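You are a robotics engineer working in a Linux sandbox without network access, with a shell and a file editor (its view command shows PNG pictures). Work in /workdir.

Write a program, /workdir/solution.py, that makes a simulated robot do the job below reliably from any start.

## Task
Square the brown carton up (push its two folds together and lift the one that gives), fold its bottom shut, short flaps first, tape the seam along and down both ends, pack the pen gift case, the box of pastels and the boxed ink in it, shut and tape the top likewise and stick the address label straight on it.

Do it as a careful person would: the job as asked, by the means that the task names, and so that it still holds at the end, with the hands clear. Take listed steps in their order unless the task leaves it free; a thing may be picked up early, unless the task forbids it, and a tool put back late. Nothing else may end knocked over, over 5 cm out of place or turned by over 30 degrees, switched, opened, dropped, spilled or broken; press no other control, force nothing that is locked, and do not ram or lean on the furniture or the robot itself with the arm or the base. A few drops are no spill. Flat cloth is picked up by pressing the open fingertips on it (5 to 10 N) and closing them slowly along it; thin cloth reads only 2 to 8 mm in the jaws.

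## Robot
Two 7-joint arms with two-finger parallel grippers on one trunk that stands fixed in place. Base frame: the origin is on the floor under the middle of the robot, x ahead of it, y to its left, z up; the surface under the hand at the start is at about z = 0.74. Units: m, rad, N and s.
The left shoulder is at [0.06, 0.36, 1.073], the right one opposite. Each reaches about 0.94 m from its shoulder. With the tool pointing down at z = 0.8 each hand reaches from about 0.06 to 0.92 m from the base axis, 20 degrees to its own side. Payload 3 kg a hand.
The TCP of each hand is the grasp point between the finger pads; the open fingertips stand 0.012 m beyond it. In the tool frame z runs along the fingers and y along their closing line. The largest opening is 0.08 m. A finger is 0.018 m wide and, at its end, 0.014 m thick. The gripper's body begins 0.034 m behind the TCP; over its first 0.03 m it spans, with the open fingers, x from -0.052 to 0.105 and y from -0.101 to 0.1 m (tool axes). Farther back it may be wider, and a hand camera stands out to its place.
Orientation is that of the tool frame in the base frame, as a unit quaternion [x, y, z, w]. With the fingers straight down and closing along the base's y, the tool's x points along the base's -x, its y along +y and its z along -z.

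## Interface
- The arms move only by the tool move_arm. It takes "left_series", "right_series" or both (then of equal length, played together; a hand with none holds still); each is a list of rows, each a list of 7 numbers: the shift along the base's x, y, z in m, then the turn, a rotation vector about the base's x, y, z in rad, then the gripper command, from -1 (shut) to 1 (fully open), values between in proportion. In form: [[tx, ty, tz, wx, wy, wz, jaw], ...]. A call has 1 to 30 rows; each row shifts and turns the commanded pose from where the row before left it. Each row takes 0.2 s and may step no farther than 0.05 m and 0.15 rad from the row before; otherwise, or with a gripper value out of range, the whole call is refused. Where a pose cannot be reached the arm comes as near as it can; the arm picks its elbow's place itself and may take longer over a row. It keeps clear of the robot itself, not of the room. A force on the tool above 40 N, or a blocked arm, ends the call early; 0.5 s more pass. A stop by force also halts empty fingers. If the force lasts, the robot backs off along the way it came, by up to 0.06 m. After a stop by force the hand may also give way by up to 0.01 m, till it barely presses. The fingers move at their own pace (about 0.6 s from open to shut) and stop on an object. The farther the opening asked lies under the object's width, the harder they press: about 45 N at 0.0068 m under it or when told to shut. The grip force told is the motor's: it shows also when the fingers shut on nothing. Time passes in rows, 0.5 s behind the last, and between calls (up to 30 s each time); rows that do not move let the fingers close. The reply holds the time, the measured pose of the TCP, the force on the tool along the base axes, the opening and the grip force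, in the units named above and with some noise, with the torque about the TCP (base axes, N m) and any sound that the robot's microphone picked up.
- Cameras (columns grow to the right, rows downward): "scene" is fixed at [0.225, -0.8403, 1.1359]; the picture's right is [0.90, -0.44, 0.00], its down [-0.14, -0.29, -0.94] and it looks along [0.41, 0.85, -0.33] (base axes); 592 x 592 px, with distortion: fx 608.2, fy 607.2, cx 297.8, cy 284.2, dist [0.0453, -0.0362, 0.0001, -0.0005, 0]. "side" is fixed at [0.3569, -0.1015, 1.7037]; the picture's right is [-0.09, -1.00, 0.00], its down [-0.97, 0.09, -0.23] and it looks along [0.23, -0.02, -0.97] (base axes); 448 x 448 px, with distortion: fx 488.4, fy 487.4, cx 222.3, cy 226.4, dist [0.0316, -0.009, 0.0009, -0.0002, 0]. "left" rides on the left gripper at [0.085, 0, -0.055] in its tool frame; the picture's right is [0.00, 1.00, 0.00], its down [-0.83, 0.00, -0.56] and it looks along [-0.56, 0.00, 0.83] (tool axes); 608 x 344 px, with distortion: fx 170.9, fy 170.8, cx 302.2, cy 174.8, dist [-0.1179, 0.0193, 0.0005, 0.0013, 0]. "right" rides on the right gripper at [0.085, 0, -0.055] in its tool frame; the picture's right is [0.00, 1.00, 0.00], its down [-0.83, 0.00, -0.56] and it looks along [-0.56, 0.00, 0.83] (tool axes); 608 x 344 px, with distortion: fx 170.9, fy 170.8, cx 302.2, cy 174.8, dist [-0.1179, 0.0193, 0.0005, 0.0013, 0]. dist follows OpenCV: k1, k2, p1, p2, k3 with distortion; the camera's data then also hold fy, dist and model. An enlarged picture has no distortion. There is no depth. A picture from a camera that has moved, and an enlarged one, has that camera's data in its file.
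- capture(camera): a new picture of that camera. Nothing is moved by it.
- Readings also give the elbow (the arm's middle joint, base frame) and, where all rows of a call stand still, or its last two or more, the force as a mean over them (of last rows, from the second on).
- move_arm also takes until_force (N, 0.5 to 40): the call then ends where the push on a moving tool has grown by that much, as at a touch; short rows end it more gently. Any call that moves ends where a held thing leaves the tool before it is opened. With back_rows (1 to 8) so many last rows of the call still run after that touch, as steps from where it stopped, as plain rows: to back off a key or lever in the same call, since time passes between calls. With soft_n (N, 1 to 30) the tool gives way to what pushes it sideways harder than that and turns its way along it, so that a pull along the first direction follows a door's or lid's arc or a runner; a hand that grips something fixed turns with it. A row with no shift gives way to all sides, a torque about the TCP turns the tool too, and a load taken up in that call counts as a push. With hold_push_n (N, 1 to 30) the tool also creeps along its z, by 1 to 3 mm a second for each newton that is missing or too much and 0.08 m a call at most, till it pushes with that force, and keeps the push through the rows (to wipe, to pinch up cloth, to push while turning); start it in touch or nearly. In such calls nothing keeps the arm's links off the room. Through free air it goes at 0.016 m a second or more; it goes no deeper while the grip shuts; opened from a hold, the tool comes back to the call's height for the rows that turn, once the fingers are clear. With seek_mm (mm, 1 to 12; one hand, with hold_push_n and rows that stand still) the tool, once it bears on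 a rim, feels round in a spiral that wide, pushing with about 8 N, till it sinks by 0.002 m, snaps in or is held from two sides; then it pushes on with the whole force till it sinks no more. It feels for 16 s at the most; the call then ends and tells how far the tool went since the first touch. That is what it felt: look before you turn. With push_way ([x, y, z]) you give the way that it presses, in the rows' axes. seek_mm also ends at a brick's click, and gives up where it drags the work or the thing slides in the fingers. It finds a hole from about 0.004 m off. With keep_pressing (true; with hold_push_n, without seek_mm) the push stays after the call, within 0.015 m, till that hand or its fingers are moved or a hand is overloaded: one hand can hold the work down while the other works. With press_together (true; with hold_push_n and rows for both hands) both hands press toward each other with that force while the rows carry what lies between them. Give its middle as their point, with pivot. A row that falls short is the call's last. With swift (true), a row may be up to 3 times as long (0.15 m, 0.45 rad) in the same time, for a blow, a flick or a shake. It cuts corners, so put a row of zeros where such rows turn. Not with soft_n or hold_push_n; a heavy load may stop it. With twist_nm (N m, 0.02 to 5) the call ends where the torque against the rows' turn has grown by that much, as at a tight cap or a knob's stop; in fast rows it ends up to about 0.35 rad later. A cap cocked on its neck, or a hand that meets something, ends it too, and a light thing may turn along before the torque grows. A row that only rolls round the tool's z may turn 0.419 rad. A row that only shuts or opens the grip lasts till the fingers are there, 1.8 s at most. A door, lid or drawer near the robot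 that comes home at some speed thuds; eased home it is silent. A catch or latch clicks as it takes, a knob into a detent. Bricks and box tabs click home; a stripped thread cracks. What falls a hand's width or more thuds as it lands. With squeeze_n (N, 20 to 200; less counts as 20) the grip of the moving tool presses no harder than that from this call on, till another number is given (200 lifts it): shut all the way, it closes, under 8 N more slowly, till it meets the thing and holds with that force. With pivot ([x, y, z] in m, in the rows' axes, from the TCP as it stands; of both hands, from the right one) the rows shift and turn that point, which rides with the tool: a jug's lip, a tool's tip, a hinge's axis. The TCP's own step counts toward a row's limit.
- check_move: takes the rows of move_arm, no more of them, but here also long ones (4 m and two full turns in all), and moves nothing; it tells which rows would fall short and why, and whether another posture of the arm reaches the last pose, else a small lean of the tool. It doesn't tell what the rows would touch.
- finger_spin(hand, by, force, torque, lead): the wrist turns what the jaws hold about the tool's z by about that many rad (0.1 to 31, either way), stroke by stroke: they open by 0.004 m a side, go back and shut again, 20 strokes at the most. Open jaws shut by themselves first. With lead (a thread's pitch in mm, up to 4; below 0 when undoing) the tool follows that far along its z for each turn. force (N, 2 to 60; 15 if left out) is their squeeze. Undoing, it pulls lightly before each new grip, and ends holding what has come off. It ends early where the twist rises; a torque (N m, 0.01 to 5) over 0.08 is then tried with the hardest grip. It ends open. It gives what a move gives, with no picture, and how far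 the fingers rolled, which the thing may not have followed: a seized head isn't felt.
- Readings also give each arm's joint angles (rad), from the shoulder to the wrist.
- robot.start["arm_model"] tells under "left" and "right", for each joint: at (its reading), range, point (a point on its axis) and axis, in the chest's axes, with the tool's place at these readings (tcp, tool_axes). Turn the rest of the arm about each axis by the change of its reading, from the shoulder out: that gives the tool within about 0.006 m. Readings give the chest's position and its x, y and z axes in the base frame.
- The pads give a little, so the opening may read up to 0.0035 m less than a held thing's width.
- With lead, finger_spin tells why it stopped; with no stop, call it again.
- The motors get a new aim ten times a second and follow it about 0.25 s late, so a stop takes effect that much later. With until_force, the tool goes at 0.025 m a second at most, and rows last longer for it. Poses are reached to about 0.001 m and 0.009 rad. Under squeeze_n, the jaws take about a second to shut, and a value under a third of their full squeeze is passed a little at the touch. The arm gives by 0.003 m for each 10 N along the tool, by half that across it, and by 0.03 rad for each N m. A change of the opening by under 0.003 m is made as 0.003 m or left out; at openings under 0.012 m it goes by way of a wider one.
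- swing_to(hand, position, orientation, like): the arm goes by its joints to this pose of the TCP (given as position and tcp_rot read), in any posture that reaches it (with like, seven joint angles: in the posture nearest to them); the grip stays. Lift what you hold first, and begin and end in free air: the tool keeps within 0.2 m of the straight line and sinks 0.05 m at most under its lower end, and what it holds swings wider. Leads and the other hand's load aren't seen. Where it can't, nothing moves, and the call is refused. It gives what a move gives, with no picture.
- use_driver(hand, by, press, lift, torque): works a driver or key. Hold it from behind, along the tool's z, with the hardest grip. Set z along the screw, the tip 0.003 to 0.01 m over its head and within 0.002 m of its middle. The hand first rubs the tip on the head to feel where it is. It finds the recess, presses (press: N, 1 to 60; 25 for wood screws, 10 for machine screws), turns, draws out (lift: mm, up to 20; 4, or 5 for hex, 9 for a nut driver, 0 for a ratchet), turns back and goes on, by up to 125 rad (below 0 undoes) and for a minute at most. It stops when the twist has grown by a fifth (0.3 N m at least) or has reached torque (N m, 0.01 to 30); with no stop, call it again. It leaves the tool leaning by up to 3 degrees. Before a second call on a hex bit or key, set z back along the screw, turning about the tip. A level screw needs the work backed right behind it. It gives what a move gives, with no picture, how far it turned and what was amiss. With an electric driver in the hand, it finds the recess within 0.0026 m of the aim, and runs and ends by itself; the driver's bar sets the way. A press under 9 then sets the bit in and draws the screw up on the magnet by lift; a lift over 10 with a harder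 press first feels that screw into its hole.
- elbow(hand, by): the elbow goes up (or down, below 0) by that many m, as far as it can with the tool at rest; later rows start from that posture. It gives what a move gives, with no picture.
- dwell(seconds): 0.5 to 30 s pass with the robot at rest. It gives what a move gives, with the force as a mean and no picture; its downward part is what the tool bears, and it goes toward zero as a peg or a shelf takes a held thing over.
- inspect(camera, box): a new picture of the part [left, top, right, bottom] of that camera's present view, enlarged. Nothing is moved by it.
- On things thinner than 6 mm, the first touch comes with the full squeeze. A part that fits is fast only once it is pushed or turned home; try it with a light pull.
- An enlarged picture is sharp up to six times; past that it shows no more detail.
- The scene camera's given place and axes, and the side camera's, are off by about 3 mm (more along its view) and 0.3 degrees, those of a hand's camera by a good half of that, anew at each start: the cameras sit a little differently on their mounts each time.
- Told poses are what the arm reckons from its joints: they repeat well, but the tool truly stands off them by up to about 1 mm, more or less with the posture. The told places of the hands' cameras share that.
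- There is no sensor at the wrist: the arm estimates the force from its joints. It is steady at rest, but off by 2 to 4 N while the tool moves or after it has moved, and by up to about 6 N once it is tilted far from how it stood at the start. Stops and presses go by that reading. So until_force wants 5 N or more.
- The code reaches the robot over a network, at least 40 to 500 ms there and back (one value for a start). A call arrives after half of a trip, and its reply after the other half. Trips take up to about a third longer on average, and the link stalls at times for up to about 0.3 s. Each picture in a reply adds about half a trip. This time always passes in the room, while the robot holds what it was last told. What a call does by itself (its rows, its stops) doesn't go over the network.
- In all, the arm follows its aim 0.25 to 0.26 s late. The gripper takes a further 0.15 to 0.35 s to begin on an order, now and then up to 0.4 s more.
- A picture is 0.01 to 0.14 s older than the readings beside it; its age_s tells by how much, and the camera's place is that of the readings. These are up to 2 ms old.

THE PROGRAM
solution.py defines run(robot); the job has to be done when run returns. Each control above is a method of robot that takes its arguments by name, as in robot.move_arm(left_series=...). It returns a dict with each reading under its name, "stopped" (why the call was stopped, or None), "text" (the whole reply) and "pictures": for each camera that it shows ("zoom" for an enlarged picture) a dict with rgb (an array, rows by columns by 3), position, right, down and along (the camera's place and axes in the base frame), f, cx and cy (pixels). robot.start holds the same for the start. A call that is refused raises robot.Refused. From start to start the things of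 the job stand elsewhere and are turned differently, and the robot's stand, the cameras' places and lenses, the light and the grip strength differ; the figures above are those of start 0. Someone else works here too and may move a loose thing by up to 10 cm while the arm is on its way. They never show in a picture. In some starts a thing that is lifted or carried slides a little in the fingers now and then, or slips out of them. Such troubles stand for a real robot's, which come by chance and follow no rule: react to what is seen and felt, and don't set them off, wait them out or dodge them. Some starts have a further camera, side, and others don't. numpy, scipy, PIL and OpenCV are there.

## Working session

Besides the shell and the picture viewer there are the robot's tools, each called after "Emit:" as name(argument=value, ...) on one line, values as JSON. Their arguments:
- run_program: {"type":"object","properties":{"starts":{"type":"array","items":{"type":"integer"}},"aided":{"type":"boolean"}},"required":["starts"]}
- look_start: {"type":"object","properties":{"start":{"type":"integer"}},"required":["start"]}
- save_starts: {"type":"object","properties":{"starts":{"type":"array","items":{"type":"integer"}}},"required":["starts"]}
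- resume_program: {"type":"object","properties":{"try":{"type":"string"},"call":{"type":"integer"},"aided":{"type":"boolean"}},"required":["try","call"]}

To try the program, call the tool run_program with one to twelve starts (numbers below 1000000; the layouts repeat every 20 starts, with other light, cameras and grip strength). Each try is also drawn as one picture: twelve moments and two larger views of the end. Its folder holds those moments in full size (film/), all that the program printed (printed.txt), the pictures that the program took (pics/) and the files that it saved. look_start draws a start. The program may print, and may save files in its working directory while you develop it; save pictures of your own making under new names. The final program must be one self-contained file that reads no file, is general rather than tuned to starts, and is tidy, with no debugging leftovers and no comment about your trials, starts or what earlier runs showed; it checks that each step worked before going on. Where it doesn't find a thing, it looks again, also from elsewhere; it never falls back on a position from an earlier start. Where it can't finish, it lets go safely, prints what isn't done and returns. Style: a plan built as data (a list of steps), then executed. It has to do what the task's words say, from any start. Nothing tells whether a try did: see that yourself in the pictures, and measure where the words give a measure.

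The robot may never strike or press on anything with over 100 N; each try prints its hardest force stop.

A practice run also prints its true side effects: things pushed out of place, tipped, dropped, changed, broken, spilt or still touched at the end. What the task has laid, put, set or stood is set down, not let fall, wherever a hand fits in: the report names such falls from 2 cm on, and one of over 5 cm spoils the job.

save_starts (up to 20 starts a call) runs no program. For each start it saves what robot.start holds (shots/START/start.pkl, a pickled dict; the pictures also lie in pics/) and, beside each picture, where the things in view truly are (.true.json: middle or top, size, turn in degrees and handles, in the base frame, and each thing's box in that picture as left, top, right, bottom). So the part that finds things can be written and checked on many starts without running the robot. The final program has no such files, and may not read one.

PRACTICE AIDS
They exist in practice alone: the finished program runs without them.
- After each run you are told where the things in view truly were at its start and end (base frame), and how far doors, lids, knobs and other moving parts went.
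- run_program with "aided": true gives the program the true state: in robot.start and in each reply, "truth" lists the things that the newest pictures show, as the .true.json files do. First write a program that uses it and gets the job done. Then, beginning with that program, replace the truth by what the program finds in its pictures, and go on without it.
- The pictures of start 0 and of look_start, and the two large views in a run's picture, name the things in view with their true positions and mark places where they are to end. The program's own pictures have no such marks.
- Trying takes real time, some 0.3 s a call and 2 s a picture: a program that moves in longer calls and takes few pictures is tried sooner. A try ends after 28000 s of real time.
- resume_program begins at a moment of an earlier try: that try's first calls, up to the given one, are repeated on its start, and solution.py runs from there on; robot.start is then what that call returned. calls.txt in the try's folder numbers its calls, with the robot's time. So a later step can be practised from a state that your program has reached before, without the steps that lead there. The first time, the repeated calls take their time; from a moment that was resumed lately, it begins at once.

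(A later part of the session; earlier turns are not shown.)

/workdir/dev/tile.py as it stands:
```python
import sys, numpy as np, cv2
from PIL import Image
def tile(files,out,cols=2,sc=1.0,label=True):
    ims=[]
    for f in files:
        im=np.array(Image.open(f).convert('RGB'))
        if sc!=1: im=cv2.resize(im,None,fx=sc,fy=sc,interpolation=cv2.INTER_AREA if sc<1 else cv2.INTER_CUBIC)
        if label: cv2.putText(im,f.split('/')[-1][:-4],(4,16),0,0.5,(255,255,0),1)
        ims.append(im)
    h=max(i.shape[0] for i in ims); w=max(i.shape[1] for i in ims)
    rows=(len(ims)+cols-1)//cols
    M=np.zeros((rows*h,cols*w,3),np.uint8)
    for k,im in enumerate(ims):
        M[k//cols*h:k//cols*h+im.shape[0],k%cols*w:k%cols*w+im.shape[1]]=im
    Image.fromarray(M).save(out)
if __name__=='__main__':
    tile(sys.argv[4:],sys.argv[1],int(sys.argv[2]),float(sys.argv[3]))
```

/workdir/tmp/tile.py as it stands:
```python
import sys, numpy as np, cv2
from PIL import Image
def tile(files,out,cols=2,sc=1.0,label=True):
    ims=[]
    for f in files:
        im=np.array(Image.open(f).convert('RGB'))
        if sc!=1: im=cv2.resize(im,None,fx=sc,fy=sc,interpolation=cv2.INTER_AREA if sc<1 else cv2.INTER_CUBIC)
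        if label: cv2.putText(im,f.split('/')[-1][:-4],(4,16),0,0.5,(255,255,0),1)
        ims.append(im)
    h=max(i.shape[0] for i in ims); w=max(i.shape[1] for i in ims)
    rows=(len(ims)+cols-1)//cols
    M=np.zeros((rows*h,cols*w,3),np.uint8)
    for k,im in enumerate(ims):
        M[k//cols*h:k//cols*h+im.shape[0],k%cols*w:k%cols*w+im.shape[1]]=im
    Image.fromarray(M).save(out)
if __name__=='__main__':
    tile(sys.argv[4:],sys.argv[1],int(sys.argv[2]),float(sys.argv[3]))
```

```bash
cd /workdir && wc -l src/* && cat src/g_job.py
```

```text
   210 src/a_base.py
   163 src/b_vision.py
   232 src/c_motion.py
   236 src/d_find.py
   224 src/e_poses.py
   259 src/f_room.py
   661 src/g_job.py
  1985 total


# ---------------------------------------------------------------- taping

GUN_SQUEEZE = 30                            # N
Place = namedtuple("Place", "along up lean twist", defaults=(0,))


class Strip:
    """One strip of tape: up the far end, along the seam toward the robot and down the near end.

    A place of the gun gives where its roller is (mm from the middle of the carton's top), how the gun leans
    and how far the hand is twisted on the handle. A weak grip gives way before the roller presses hard
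    enough for the tape to stick; twisted, it bears more.
    """
    TOP = 9                                 # mm: the roller's height when it presses on the top
    ANCHOR = -33                            # mm: where the tape is first pressed on, clear of the other strip
    LEG = -43                               # mm: how far down the ends it is rolled

    def __init__(self, body, carton):
        self.body, self.frame, self.shape = body, carton.spot, carton.shape
        self.twist = np.interp(body.readings["right_grasp_force"], (20, GUN_SQUEEZE), (15, 4))
        self.slid = 0.0                     # mm: how far the handle has slid through the fingers

    def pose(self, along, up, lean, twist=0):
        pose = gun_at(self.shape, (along + self.slid * sin(lean)) / 1000, (up + self.slid * cos(lean)) / 1000, lean)
        return pose._replace(R=pose.R @ turn(Z, -twist))

    def roll(self, *places, step=0.004, swing=3.4):
        """Move the gun through places. Gives what was heard on the way."""
        self.body.heard = ""
        self.body.move(self.frame, step, swing, right=[self.pose(*place) for place in places])
        return self.body.heard

    def feel(self, places, reading, growth):
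        """Step the gun through places till a reading has grown by that much. Gives that place."""
        before = []
        for place in places:
            self.roll(place)
            if before and reading() - np.median(before[:4]) > growth:
                return place
            before.append(reading())
        raise Trouble("the gun's roller meets nothing")

    def feel_wall(self, alongs, up, lean):
        """The wall's push on the roller prises the fingers a little apart."""
        return self.feel([Place(along, up, lean) for along in alongs], lambda: self.body.opening("right"), 0.00015).along

    def flaps(self, along, up, angle=90):
        return astride_flaps(self.shape, angle, along, up)

    def hold_down(self, along):
        for up in np.arange(-0.001, -0.014, -0.0015):
            self.body.move(self.frame, 0.004, left=self.flaps(along, up))
            if self.body.force("left")[2] > 16:
                return
        raise Trouble("the flaps are not under the fingers")

    def approach(self):
        body, frame = self.body, self.frame
        body.travel(frame, left=BESIDE_GUN)
        body.move(frame, 0.018, 4.6, right=[gun_beside(self.shape), self.pose(-137, 100, -8), self.pose(-137, self.ANCHOR, -8)])
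        body.reach_under(frame, [self.flaps(0.04, 0.05, 35), self.flaps(0.04, 0.015, 35)])
        body.move(frame, 0.008, left=[self.flaps(0.04, 0, angle) for angle in range(35, 91, 11)])
        self.hold_down(0.04)

    def up_far_end(self):
        wall = self.feel_wall(np.arange(-124, -90, 2.5), self.ANCHOR, -8)
        for up in (self.ANCHOR, self.LEG):
            self.roll((wall, up, -8, -self.twist))
        heard = self.roll((wall, -4, -8, -self.twist), (wall, -4, -8), (wall, 14, -8), (wall + 3, 28, -8), (-95, 34, -5))
        require("rip" in heard, "the tape has not stuck to the far end")

    def along_seam(self):
        body, top = self.body, self.TOP
        self.slid = self.feel([Place(-95, up, -5) for up in range(32, -3, -2)], lambda: body.force("right")[2], 5).up - top
        self.roll((-85, top, -2))
        body.move(self.frame, 0.02, left=[self.flaps(0.04, 0.03), shifted(self.flaps(0.04, 0.08), -0.15 * Y)])
        heard = self.roll((-40, top, 3), (0, top, 6), (50, top, 12), (95, top, 20), (100, top - 5, 50), step=0.008, swing=2.6)
        require("rip" in heard, "no tape came off the roll")

    def down_near_end(self):
        body, top, twist = self.body, self.TOP, 0.8 * self.twist
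        body.move(self.frame, 0.02, left=[self.flaps(-0.065, 0.08), self.flaps(-0.065, 0.01)])
        self.hold_down(-0.065)
        self.roll((100, top - 7, 68), (107, top - 8, 68), (112, 16, 68), (126, 5, 68))
        wall = self.feel_wall(np.arange(126, 96, -2.5), -10, 68)
        self.roll((wall, -10, 68, twist), (wall, self.LEG, 68, twist))
        for lean in range(43, 22, -4):
            if "snap" in self.roll((wall + (68 - lean) / 4, self.LEG, lean, twist), step=0.008, swing=5):
                return self.roll((wall + 22, self.LEG, lean), (wall + 20, 40, 32), step=0.01, swing=5)
        raise Trouble("the tape is not cut")

    def withdraw(self):
        """The left hand makes way; then the gun goes up and aside."""
        body, frame = self.body, self.frame
        body.move(frame, 0.02, left=[shifted(body.aimed("left", frame), 0.06 * Z), BESIDE_GUN])
        hand = body.aimed("right", frame)
        low = gun_balls(gun_beside(self.shape))[-1, 2] - gun_balls(hand)[-1, 2]
        body.move(frame, 0.02, 4.6, right=[shifted(hand, max(low - 0.02, 0) * Z), gun_beside(self.shape)])

    def lay(self):
        for part in (self.approach, self.up_far_end, self.along_seam, self.down_near_end, self.withdraw):
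            part()


# ---------------------------------------------------------------- the job

class Job:
    """What is known of the table, and the steps of the job."""

    def __init__(self, robot):
        self.body = Body(robot)
        self.eyes = Eyes(self.body)
        self.room = self.carton = None
        self.working = self.squaring = None
        self.gun_spots = {}
        self.taken_from = None

    # ---- looking

    def finder(self, name):
        table = self.room.table
        if name == FLAT:
            return lambda views: find_flat(views, table)
        if name == GUN:
            return lambda views: find_gun(views, table)
        gun = self.room.loose[GUN].spot.moved(*GUN_HUB[:2])     # it has the colours of two goods
        return lambda views: find_good(views, name, lambda point: table.supports(point) and Spot(*point, 0).distance(gun) > 0.2)

    def find(self, name):
        """Look for a loose thing again."""
        spot = self.room.loose[name].spot
        stations, hands = (AROUND, HANDS) if name == FLAT else (CLOSE, ("right" if name == GUN else "left",))
        self.room.loose[name] = self.eyes.search(name, self.finder(name), spot.moved(0.07 * (name == GUN)), stations, hands)
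        return self.room.loose[name]

    def hover(self, name, hand, pose, spot):
        """Bring a hand over a pose in a loose thing's frame and look once more. Gives that frame."""
        above = shifted(pose, HOVER * Z)
        self.body.travel_alone(spot, hand, above, LOW_TRAVEL)
        self.body.move(spot, 0.04, **{hand: above})
        seen = self.finder(name)([self.eyes.view(hand)])
        if not seen:
            return spot
        self.room.loose[name] = seen
        now = seen.spot._replace(yaw=nearest(seen.spot.yaw, spot.yaw, symmetry(seen)))
        require(now.distance(spot) < 0.02 and abs(now.yaw - spot.yaw) < 20, f"the {name} is not where it was")
        return now

    def observe(self, *shapes):
        """Find the squared carton. True if it has the first of these shapes rather than another."""
        near = self.carton.spot
        self.carton = self.eyes.search(CARTON, lambda views: find_carton(views, shapes, near), near, AROUND)
        return self.carton.shape == shapes[0]

    def survey(self):
        def search(what, finder):
            return self.eyes.search(what, finder, Spot(0.42, -0.17, 0), WIDE)

        table = search("table", find_table)
        flat = search(FLAT, lambda views: find_flat(views, table))
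        leaflet = search("leaflet", lambda views: find_leaflet(views, table, flat.spot))
        label = search("label", lambda views: find_label(views, FEEDER[2], table.supports))
        self.room = Room(table, leaflet, label)
        self.room.loose[FLAT] = flat
        for name in (GUN, *GOODS):
            self.room.loose[name] = search(name, self.finder(name))
        self.eyes.calibrate(flat.spot)

    # ---- making room

    def slide(self, holds, way):
        """From over a thing at the first spot, take hold of it and slide it through the others."""
        body, start, pinch = self.body, way[0], holds[0].pinch
        poses = {hold.hand: hold.pose for hold in holds}

        def above(height):
            return {hand: shifted(pose, height * Z) for hand, pose in poses.items()}

        body.move(start, 0.04, **above(HOVER))
        body.lower(start, **above(0 if pinch else 0.008))
        for hand, deep in above(-0.007).items():
            if pinch:
                require(body.grip(hand, 0.0, squeeze_n=20) > 0.002, "the fingers shut on nothing")
            else:
                require(body.move(start, 0.003, **{hand: deep}, until_force=7), "the fingers met nothing")
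        held = {hand: shifted(body.aimed(hand, start), (0 if pinch else -0.0025) * Z) for hand in poses}
        body.move(BASE, 0.008, 2.5, **{hand: [BASE.inside(spot.pose(pose)) for spot in (start, *way)] for hand, pose in held.items()})
        if pinch:
            body.grip(holds[0].hand, holds[0].pose.width)
        body.move(BASE, **{hand: shifted(body.aimed(hand), 0.06 * Z) for hand in poses})

    def clear_away(self, busy, carton, wanted):
        """Slide the loose things that lack room."""
        room = self.room
        for _, name, way, hold in room.clearing(busy, carton, wanted):
            self.slide([hold], [self.hover(name, hold.hand, hold.pose, way[0]), *way[1:]])
            if name == GUN:
                self.gun_spots.setdefault("home", room.loose[GUN].spot)
            room.loose[name] = room.loose[name]._replace(spot=way[-1])
            require(self.find(name).spot.distance(way[-1]) < MARGIN, f"the {name} did not slide along")

    def make_room(self):
        room, squaring, working = self.room, squaring_sweep(), working_sweep()
        for name in (*GOODS, GUN):
            self.find(name)
        self.working = room.working_spot(working, self.gun_spots.get("home", room.loose[GUN].spot))
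        self.squaring = room.squaring_spot(squaring, self.working)
        drag = room.drag_way(room.loose[FLAT].spot, self.squaring.moved(FLAT_HALF))
        busy = np.vstack([placed(self.squaring, squaring.low), placed(self.working, working.low), *(placed(spot, FLAT_BALLS) for spot in drag)])
        self.clear_away(busy, self.working, SCANT)
        self.gun_spots["aside"] = room.loose[GUN].spot

    def place_flat(self):
        goal = self.squaring.moved(FLAT_HALF)
        for _ in range(3):
            flat = self.find(FLAT).spot
            if flat.distance(goal) < 0.012 and abs(nearest(flat.yaw - goal.yaw, 0)) < 4:
                return
            way = [flat, *self.room.drag_way(flat, goal)]
            holds = self.room.drag_holds(way)
            self.body.travel(flat, **{hold.hand: hold.pose for hold in holds})
            self.slide(holds, way)
            self.room.loose[FLAT] = Thing(goal)
        raise Trouble("the flat carton does not come to its place")

    # ---- squaring

    def lift_fold(self, frame):
        """Push the two folds together and lift the right one till the creases give."""
        body = self.body
        body.travel(frame, **pair(beside_fold, 0.016, 0.1))
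        body.move(frame, 0.04, **pair(beside_fold, 0.016, 0.04))
        body.lower(frame, left=beside_fold(-1, 0.016, 0.006), right=beside_fold(1, 0.016, 0.0035))
        body.shift("left", -0.012 * Z, 0.002, until_force=6)
        left, right = body.aimed("left", frame), beside_fold(1, 0.002, 0.0035)
        body.move(frame, 0.003, left=shifted(left, 0.014 * X), right=right)
        require((body.force("right", frame) - body.force("left", frame))[0] > 12, "the folds are not between the hands")

        def lifted(angle, eased):
            return shifted(right, arc(angle) - arc(2) + eased * X)

        body.move(frame, 0.002, right=lifted(12, 0))
        body.move(frame, 0.003, left=shifted(left, 0.009 * X), right=lifted(12, 0.005))
        body.move(frame, 0.008, right=[*(lifted(angle, 0.005) for angle in (18, 24, 30, 35)),
                                       *(lifted(angle, 0.009) for angle in (28, 22, 15)), lifted(15, 0.03)])

    def flank_folds(self, frame, angle):
        """Bring the hands to the folds of a carton that has risen part of the way."""
        def beside(gap, up):
            return {"left": backstop(angle, vec(-gap, 0, 0.007 + up)), "right": fold_on_fingers(angle, 0.02, 0.01 + up)}

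        self.body.travel(frame, **beside(0.02, 0.1))
        self.body.move(frame, 0.04, **beside(0.02, 0.04))
        self.body.lower(frame, **beside(0.02, 0))
        self.body.move(frame, 0.003, **beside(BOARD, 0))

    def raise_walls(self, frame, start):
        """Push the lifted fold on from that angle till the walls stand, and past that, so that they spring back to square."""
        body = self.body
        body.move(frame, 0.01, right=[fold_on_fingers(start, 0.02, 0.01), fold_on_fingers(start, 0.008)])
        if start < 25:
            require(body.move(frame, 0.003, right=fold_on_fingers(start, -0.02), until_force=7), "the fold has not come up")
            frame = frame.moved((body.aimed("right", frame).p - fold_on_fingers(start).p)[0])
        left = body.aimed("left", frame)
        point, angles = left.p + left.R @ BACKSTOP, [angle for angle in (15, 20, 26, 32, 38, 44, 50, 56, 60, 64, 70, 76, 81, 86) if angle > start]
        slides = np.interp(angles, (44, 64), (0, np.clip(frame.local(self.squaring.world(SLIDE * X))[0], 0, SLIDE)))
        body.move(frame, 0.003, right=fold_on_fingers(start, -0.006))
        body.move(frame, 0.007, left=[backstop(angle, point + slide * X) for angle, slide in zip(angles, slides)],
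                  right=[fold_on_fingers(angle, slide - 0.005) for angle, slide in zip(angles, slides)])
        frame = frame.moved(slides[-1])
        self.carton = self.carton._replace(spot=frame.moved(LENGTH / 2))
        body.move(frame, 0.003, right=fold_under_hand(86, -0.004))
        require(body.force("right")[2] > 8, "the walls have not come up")
        body.move(frame, 0.005, left=shifted(backstop(86, point), -0.02 * X))
        body.move(frame, 0.02, left=[shifted(backstop(86, point), vec(-back, 0, up)) for back, up in ((0.04, 0.12), (0.2, 0.2))])
        body.move(frame, 0.008, 3.4, right=[fold_under_hand(angle, np.interp(angle, (97, 115), (-0.004, -0.001))) for angle in range(92, 123, 6)])
        hand = body.aimed("right", frame)
        body.move(frame, 0.003, right=[shifted(hand, arc(angle) - arc(125)) for angle in (130, 135, 140, 145)], until_force=10)
< truncated lines 289-358 >
...))
        body.move(frame, 0.04, **pair(on_short_flap, shape, -15, 0.05))
        body.lower(frame, **pair(on_short_flap, shape, -12))
        body.move(frame, 0.01, **flaps(range(0, 127, 7)))
        body.move(frame, 0.002, **flaps(np.linspace(130, beyond, 5)), until_force=10)
        body.wait(seconds)
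        body.move(frame, 0.015, **both(on_short_flap, *[(shape, angle) for angle in range(135, 70, -12)], (shape, 70, 0.1)))
        require(self.observe(folded, shape), "the short flaps do not stay in")

    def fold_long_flaps(self, shape):
        self.observe(shape, shape.flaps(0, FOLDED))
        body, frame = self.body, self.carton.spot
        start, away = shape.upper[0] - 15, 0.024 * (shape.upper[0] < 0)
        body.travel(frame, **pair(on_long_flap, shape, start, 0.14, away))
        body.move(frame, 0.03, **pair(on_long_flap, shape, start, 0.05, away))
        body.lower(frame, **pair(on_long_flap, shape, start, 0, away))
        body.move(frame, 0.007, 2.9, **both(on_long_flap, *[(shape, angle) for angle in range(start, 91, 5)]))
        body.wait(8)
        body.move(frame, 0.015, **both(on_long_flap, *[(shape, angle) for angle in range(80, 29, -10)], (shape, 20, 0.06), (shape, 0, 0.08)))
        require(self.observe(shape.flaps(AJAR, FOLDED), shape) and min(self.carton.long) > 25, "the long flaps do not stay in")

    def splay_long_flaps(self):
        """Bend them outward, so that a hand can reach into the carton."""
        self.observe(UPRIGHT, UPRIGHT.flaps(SPLAYED, 0))
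        body, frame = self.body, self.carton.spot

        def flaps(angles):
            return both(on_long_flap, *[(UPRIGHT, angle, 0, 0, True) for angle in angles])

        body.travel(frame, **pair(on_long_flap, UPRIGHT, 14, 0.08, 0, True))
        body.move(frame, 0.04, **pair(on_long_flap, UPRIGHT, 14, 0.04, 0, True))
        body.lower(frame, **pair(on_long_flap, UPRIGHT, 14, 0, 0, True))
        body.move(frame, 0.008, **flaps(np.linspace(8, -132, 20)))
        body.wait(3)
        body.move(frame, 0.012, **flaps(np.linspace(-122, -30, 6)))
        require(self.observe(UPRIGHT.flaps(SPLAYED, 0), UPRIGHT), "the long flaps do not stay out")

    # ---- taping

    def take_gun(self):
        body = self.body
        spot = self.hover(GUN, "right", on_gun(), self.find(GUN).spot)
        body.lower(spot, right=[on_gun(0.04, back=0.01), on_gun()])
        require(0.018 < body.grip("right", 0.0, squeeze_n=GUN_SQUEEZE) < 0.027, "the gun's handle is not in the fingers")
        self.gun_spots.setdefault("home", spot)
        body.move(spot, 0.006, right=on_gun(0.02, 0.0))
        body.move(spot, 0.015, right=on_gun(0.1, 0.0))
        body.move(BASE, 0.02, right=carrying_gun(spot, self.room.table))

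    def lay_gun_down(self, where):
        body, spot = self.body, gun_place(self.gun_spots[where], self.carton.spot)
        body.move(BASE, 0.02, 4.6, right=carrying_gun(spot, self.room.table))
        body.move(spot, 0.02, right=on_gun(0.1, 0.0))
        body.lower(spot, 20, right=on_gun(0.012, 0.0))
        body.move(spot, 0.003, right=on_gun(-0.008, 0.0), until_force=6)
        body.grip("right", on_gun().width)
        body.shift("right", 0.08 * Z)
        self.room.loose[GUN] = Thing(spot)
        body.swing("down")

    def put_gun_back(self):
        def at_home():
            home, lies = (spot.moved(*GUN_HUB[:2]) for spot in (self.gun_spots["home"], self.find(GUN).spot))
            return lies.distance(home) < 0.04 and abs(nearest(lies.yaw - home.yaw, 0)) < 8

        if not self.body.holds("right"):
            if at_home():
                return
            self.take_gun()
        self.lay_gun_down("home")
        require(at_home(), "the gun is not in its place")

    def is_taped(self, shape):
        self.observe(shape.flaps(90, 90))
        views = self.eyes.views
        for place in OVER_ENDS:
            shown = tape_shows(views, self.carton)
            if shown.any() and not shown.all():
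                views = views + self.eyes.look_from(self.carton.spot, pair(over_end, shape, *place))
        return tape_shows(views, self.carton).all()

    def tape(self, shape, where):
        """Tape the seam and both ends, and lay the gun down there."""
        if self.body.holds("right"):
            self.lay_gun_down(where)
        if not self.is_taped(shape):
            self.observe(shape.flaps(AJAR, FOLDED))
            self.take_gun()
            Strip(self.body, self.carton).lay()
            self.lay_gun_down(where)
            require(self.is_taped(shape), "the tape does not lie along the seam and down both ends")

    # ---- packing

    def grip_good(self, name):
        """Gives the good's frame and the hand's pose in it."""
        body, room = self.body, self.room
        for other in reversed(GOODS):
            if other in room.loose:
                self.find(other)
        self.clear_away(placed(self.carton.spot, face_balls(UPRIGHT.faces())), self.carton.spot, 0.002)
        good = room.loose[name]
        spot = self.hover(name, "left", on_good(name, good.size), room.grasp(name, good, self.carton.spot)[0])
        pose = on_good(name, room.loose[name].size)
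        try:
            body.lower(spot, left=pose)
        except Trouble:
            room.vain.append(spot)
            raise
        require(abs(vec(*good.size[1:]) - body.grip("left", 0.0, squeeze_n=20)).min() < 0.008, f"the {name} is not in the fingers")
        return spot, pose

    def lay_flat(self, name, spot):
        """A good that has fallen on its side would stand in the flaps' way."""
        body, angle, loose = self.body, self.room.tilt(name, spot), GOODS[name][2] + 0.008
        body.grip("left", 0.05)
        body.move(spot, 0.02, left=shifted(tilting(name, 0, 0.05), 0.025 * Z))
        body.lower(spot, left=tilting(name, 0, 0.05))
        body.grip("left", 0.0)
        body.move(spot, 0.005, left=[shifted(tilting(name, share * angle), 0.001 * Z) for share in (0.33, 0.67, 1)])
        body.grip("left", loose)
        body.move(spot, 0.005, left=tilting(name, angle, loose, pushed=True))

    def take_good(self, name):
        for _ in range(2):
            spot, pose = self.grip_good(name)
            if self.body.opening("left") > GOODS[name][1] - 0.008:
                self.taken_from = spot.pose(pose)
                return self.body.shift("left", 0.03 * Z, 0.01)
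            self.lay_flat(name, spot)
        raise Trouble(f"the {name} stays on its side")

    def put_in(self, name):
        body, frame, pose = self.body, self.carton.spot, in_carton(name)
        body.travel(frame, LOW_TRAVEL, 0.02, left=pose)
        body.move(frame, 0.015, left=[shifted(pose, 0.1 * Z), shifted(pose, 0.03 * Z)])
        body.move(frame, 0.005, left=pose, until_force=8)
        require(body.holds("left"), f"the {name} has left the fingers")
        body.grip("left", body.opening("left") + 0.007)
        body.shift("left", 0.03 * Z, 0.008)

    def pack(self, name):
        def inside(views):
            return filled(views, self.carton.spot.world(MOUTH), PACKED_COLOUR[name]) > 0.02

        if not self.body.holds("left"):
            self.observe(UPRIGHT.flaps(SPLAYED, 0))
            self.room.loose[CARTON] = Thing(self.carton.spot)
            if not (self.taken_from and inside(self.eyes.views)):
                self.take_good(name)
        if self.body.holds("left"):
            self.put_in(name)
        self.eyes.search(f"{name} in the carton", inside, self.carton.spot, AROUND)
        del self.room.loose[name]
        self.taken_from = None

    # ---- labelling

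    def make_room_for_label(self):
        """Push the carton away from the robot, if the left wrist would come too near the right shoulder."""
        self.observe(SEALED)
        body, frame, sweep = self.body, self.carton.spot, Sweep(LAYING + LEAVING, faces=[SEALED.faces()])
        push = max(LABEL_PUSHES, key=lambda by: min(self.room.margin_at(sweep, frame.moved(-by)), MARGIN))
        if push:
            body.travel_alone(frame, "right", at_near_end(0.012), LOW_TRAVEL)
            body.move(frame, right=at_near_end(0.012, 0.045))
            body.lower(frame, right=at_near_end(0.012))
            body.move(frame, 0.005, right=[at_near_end(-push)] * 3 + [at_near_end(0.012 - push)])
            self.carton = self.carton._replace(spot=frame.moved(-push))
            body.swing("down")

    def label_on_feeder(self, views):
        return find_label(views, FEEDER[2], lambda point: Spot(*point, 0).distance(self.room.label) < 0.13)

    def take_label(self):
        body, frame = self.body, self.eyes.search("label", self.label_on_feeder, self.room.label, CLOSE, ("left",))
        body.travel(frame, LOW_TRAVEL, left=at_feeder(-0.11, 0.12, 0.04))
        body.move(frame, left=[at_feeder(-0.11, 0.12, 0.04), at_feeder(-0.1, 0.011, 0.04)])
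        body.lower(frame, left=at_feeder(-0.053, 0.011, 0.04))
        body.grip("left", 0.024)
        body.move(frame, 0.004, left=at_feeder(-0.053, 0.021, 0.024))
        body.grip("left", 0.0, squeeze_n=200)
        body.move(frame, 0.004, left=[at_feeder(-0.05, 0.028), at_feeder(-0.043, 0.065)])
        body.move(frame, 0.008, left=at_feeder(-0.05, 0.13))

    def lay_label(self):
        body, frame = self.body, self.carton.spot
        body.travel(frame, LOW_TRAVEL, 0.02, left=LAYING[0])
        body.move(frame, 0.015, left=LAYING[0])
        body.move(frame, 0.004, left=LAYING)
        body.grip("left", 0.008)
        body.move(frame, 0.004, left=LEAVING)
        body.move(frame, 0.015, left=laying_label(0.06, 0.14, 90, 0.008))

    def label_on_carton(self, views):
        return find_label(views, 2 * SHUT_END, lambda point: Spot(*point, 0).distance(self.carton.spot) < 0.08, PAPER_ON_CARD)

    def stick_label(self):
        self.observe(SEALED)
        if not self.label_on_carton(self.eyes.views):
            self.take_label()
            self.lay_label()
        self.eyes.search("label on the carton", self.label_on_carton, self.carton.spot, AROUND)

    def press_label(self):
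        body, carton = self.body, self.carton.spot
        label = self.eyes.search("label on the carton", self.label_on_carton, carton, AROUND)
        frame = label._replace(yaw=nearest(label.yaw, carton.yaw, 180))
        body.travel_alone(frame, "left", dabbing(0, 0.03))
        for along in (0, -0.022, -0.044, 0.022, 0.044):
            body.move(frame, 0.04, left=dabbing(along, 0.008))
            require(body.move(frame, 0.004, left=dabbing(along, -0.012), until_force=8), "the fingers do not meet the label")
            body.move(frame, left=dabbing(along, 0.008))
        require(abs(frame.yaw - carton.yaw) < 8, "the label is askew")
        require((abs(carton.local(frame.world(label_faces(0)))) < (HALF_L, HALF_W, 1)).all(), "the label stands over an edge")

    # ---- ending, and troubles

    def stand_clear(self):
        self.body.travel(BASE, **PARKED)

    def back_off(self):
        """After a trouble, draw the empty hands back and raise both."""
        body = self.body
        body.settle()
        empty = [hand for hand in HANDS if not (body.holds(hand) and body.aimed(hand).p[2] > 0.06)]
        for hand in empty:
            if body.aim[hand].width < 0.01:
                body.grip(hand, min(body.opening(hand) + 0.02, 0.08))
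        try:
            body.move(BASE, 0.01, **{hand: shifted(body.aimed(hand), -0.04 * (hand in empty) * body.aim[hand].R[:, 2]) for hand in HANDS})
        except Trouble:
            body.move(BASE, 0.01, **{hand: shifted(body.aimed(hand), vec(0.03, -0.03 * side, 0.02)) for hand, side in SIDES.items()})
        if body.holds("right") and body.aim["right"].R[2, 2] > -0.5:
            Strip(body, self.carton).withdraw()
        body.rise()

    def unwind(self):
        """An arm that has fallen short is swung back to its usual posture."""
        body = self.body
        for hand in HANDS:
            if hand in body.wound_up and body.aimed(hand).p[2] > 0.06 and not (hand == "right" and body.holds(hand)):
                body.swing_arm(hand)

    def let_go(self):
        """Put back what the hands hold, and leave them clear."""
        body = self.body
        if body.holds("left") and self.taken_from:
            pose = BASE.inside(self.taken_from)._replace(width=0.0)
            body.travel(BASE, left=pose)
            body.move(BASE, 0.02, left=shifted(pose, 0.03 * Z))
            body.move(BASE, 0.005, left=pose, until_force=6)
            body.grip("left", self.taken_from.width)
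        if body.holds("right"):
            self.lay_gun_down("home")
        self.stand_clear()


Step = namedtuple("Step", "says do arguments", defaults=((),))
PLAN = [
    Step("look over the table", Job.survey),
    Step("make room", Job.make_room),
    Step("square the carton up", Job.square_up),
    Step("stand it bottom up", Job.quarter_turn, (STAND_UP,)),
    Step("bring it in line", Job.bring_in_line, (BOTTOM_UP,)),
    Step("fold the bottom's short flaps", Job.fold_short_flaps, (BOTTOM_UP, 160, 0.5)),
    Step("fold the bottom's long flaps", Job.fold_long_flaps, (BOTTOM_UP.flaps(0, FOLDED),)),
    Step("tape the bottom", Job.tape, (BOTTOM_UP, "aside")),
    Step("tip the carton on its end", Job.quarter_turn, (TIP_OVER,)),
    Step("set it upright", Job.quarter_turn, (SET_UPRIGHT,)),
    Step("bring it in line again", Job.bring_in_line, (UPRIGHT,)),
    Step("open the top wide", Job.splay_long_flaps),
    *(Step(f"pack the {name}", Job.pack, (name,)) for name in GOODS),
    Step("fold the top's short flaps", Job.fold_short_flaps, (UPRIGHT.flaps(SPLAYED, 0), 146, 12)),
    Step("fold the top's long flaps", Job.fold_long_flaps, (UPRIGHT.flaps(SPLAYED, FOLDED),)),
    Step("tape the top", Job.tape, (UPRIGHT, "home")),
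    Step("put the gun back", Job.put_gun_back),
    Step("make room for the labelling", Job.make_room_for_label),
    Step("stick the label on", Job.stick_label),
    Step("press the label down", Job.press_label),
    Step("take the hands away", Job.stand_clear),
]
ATTEMPTS = 5


def attempt(robot, says, action, *arguments):
    """True if the action went through; else its trouble is printed."""
    try:
        action(*arguments)
    except (Trouble, robot.Refused) as trouble:
        print(f"{says}: {trouble}")
        return False
    return True


def perform(robot, job, step):
    for _ in range(ATTEMPTS):
        if attempt(robot, step.says, step.do, job, *step.arguments):
            return True
        attempt(robot, "back off", job.back_off)
        attempt(robot, "unwind the arms", job.unwind)
    return False


def run(robot):
    job = Job(robot)
    for index, step in enumerate(PLAN):
        if not perform(robot, job, step):
            attempt(robot, "let go", job.let_go)
            print("Not done:", "; ".join(later.says for later in PLAN[index:]))
            return
    print("Done.")
```

```bash
cd /workdir && python dev/tile.py tmp/v.png 2 1.0 runs/146_start187/pics/172_right.png runs/146_start187/pics/175_right.png runs/146_start187/pics/433_right.png runs/146_start187/pics/435_right.png runs/146_start187/pics/437_right.png runs/146_start187/pics/440_right.png && echo ok
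```

```text
ok
```

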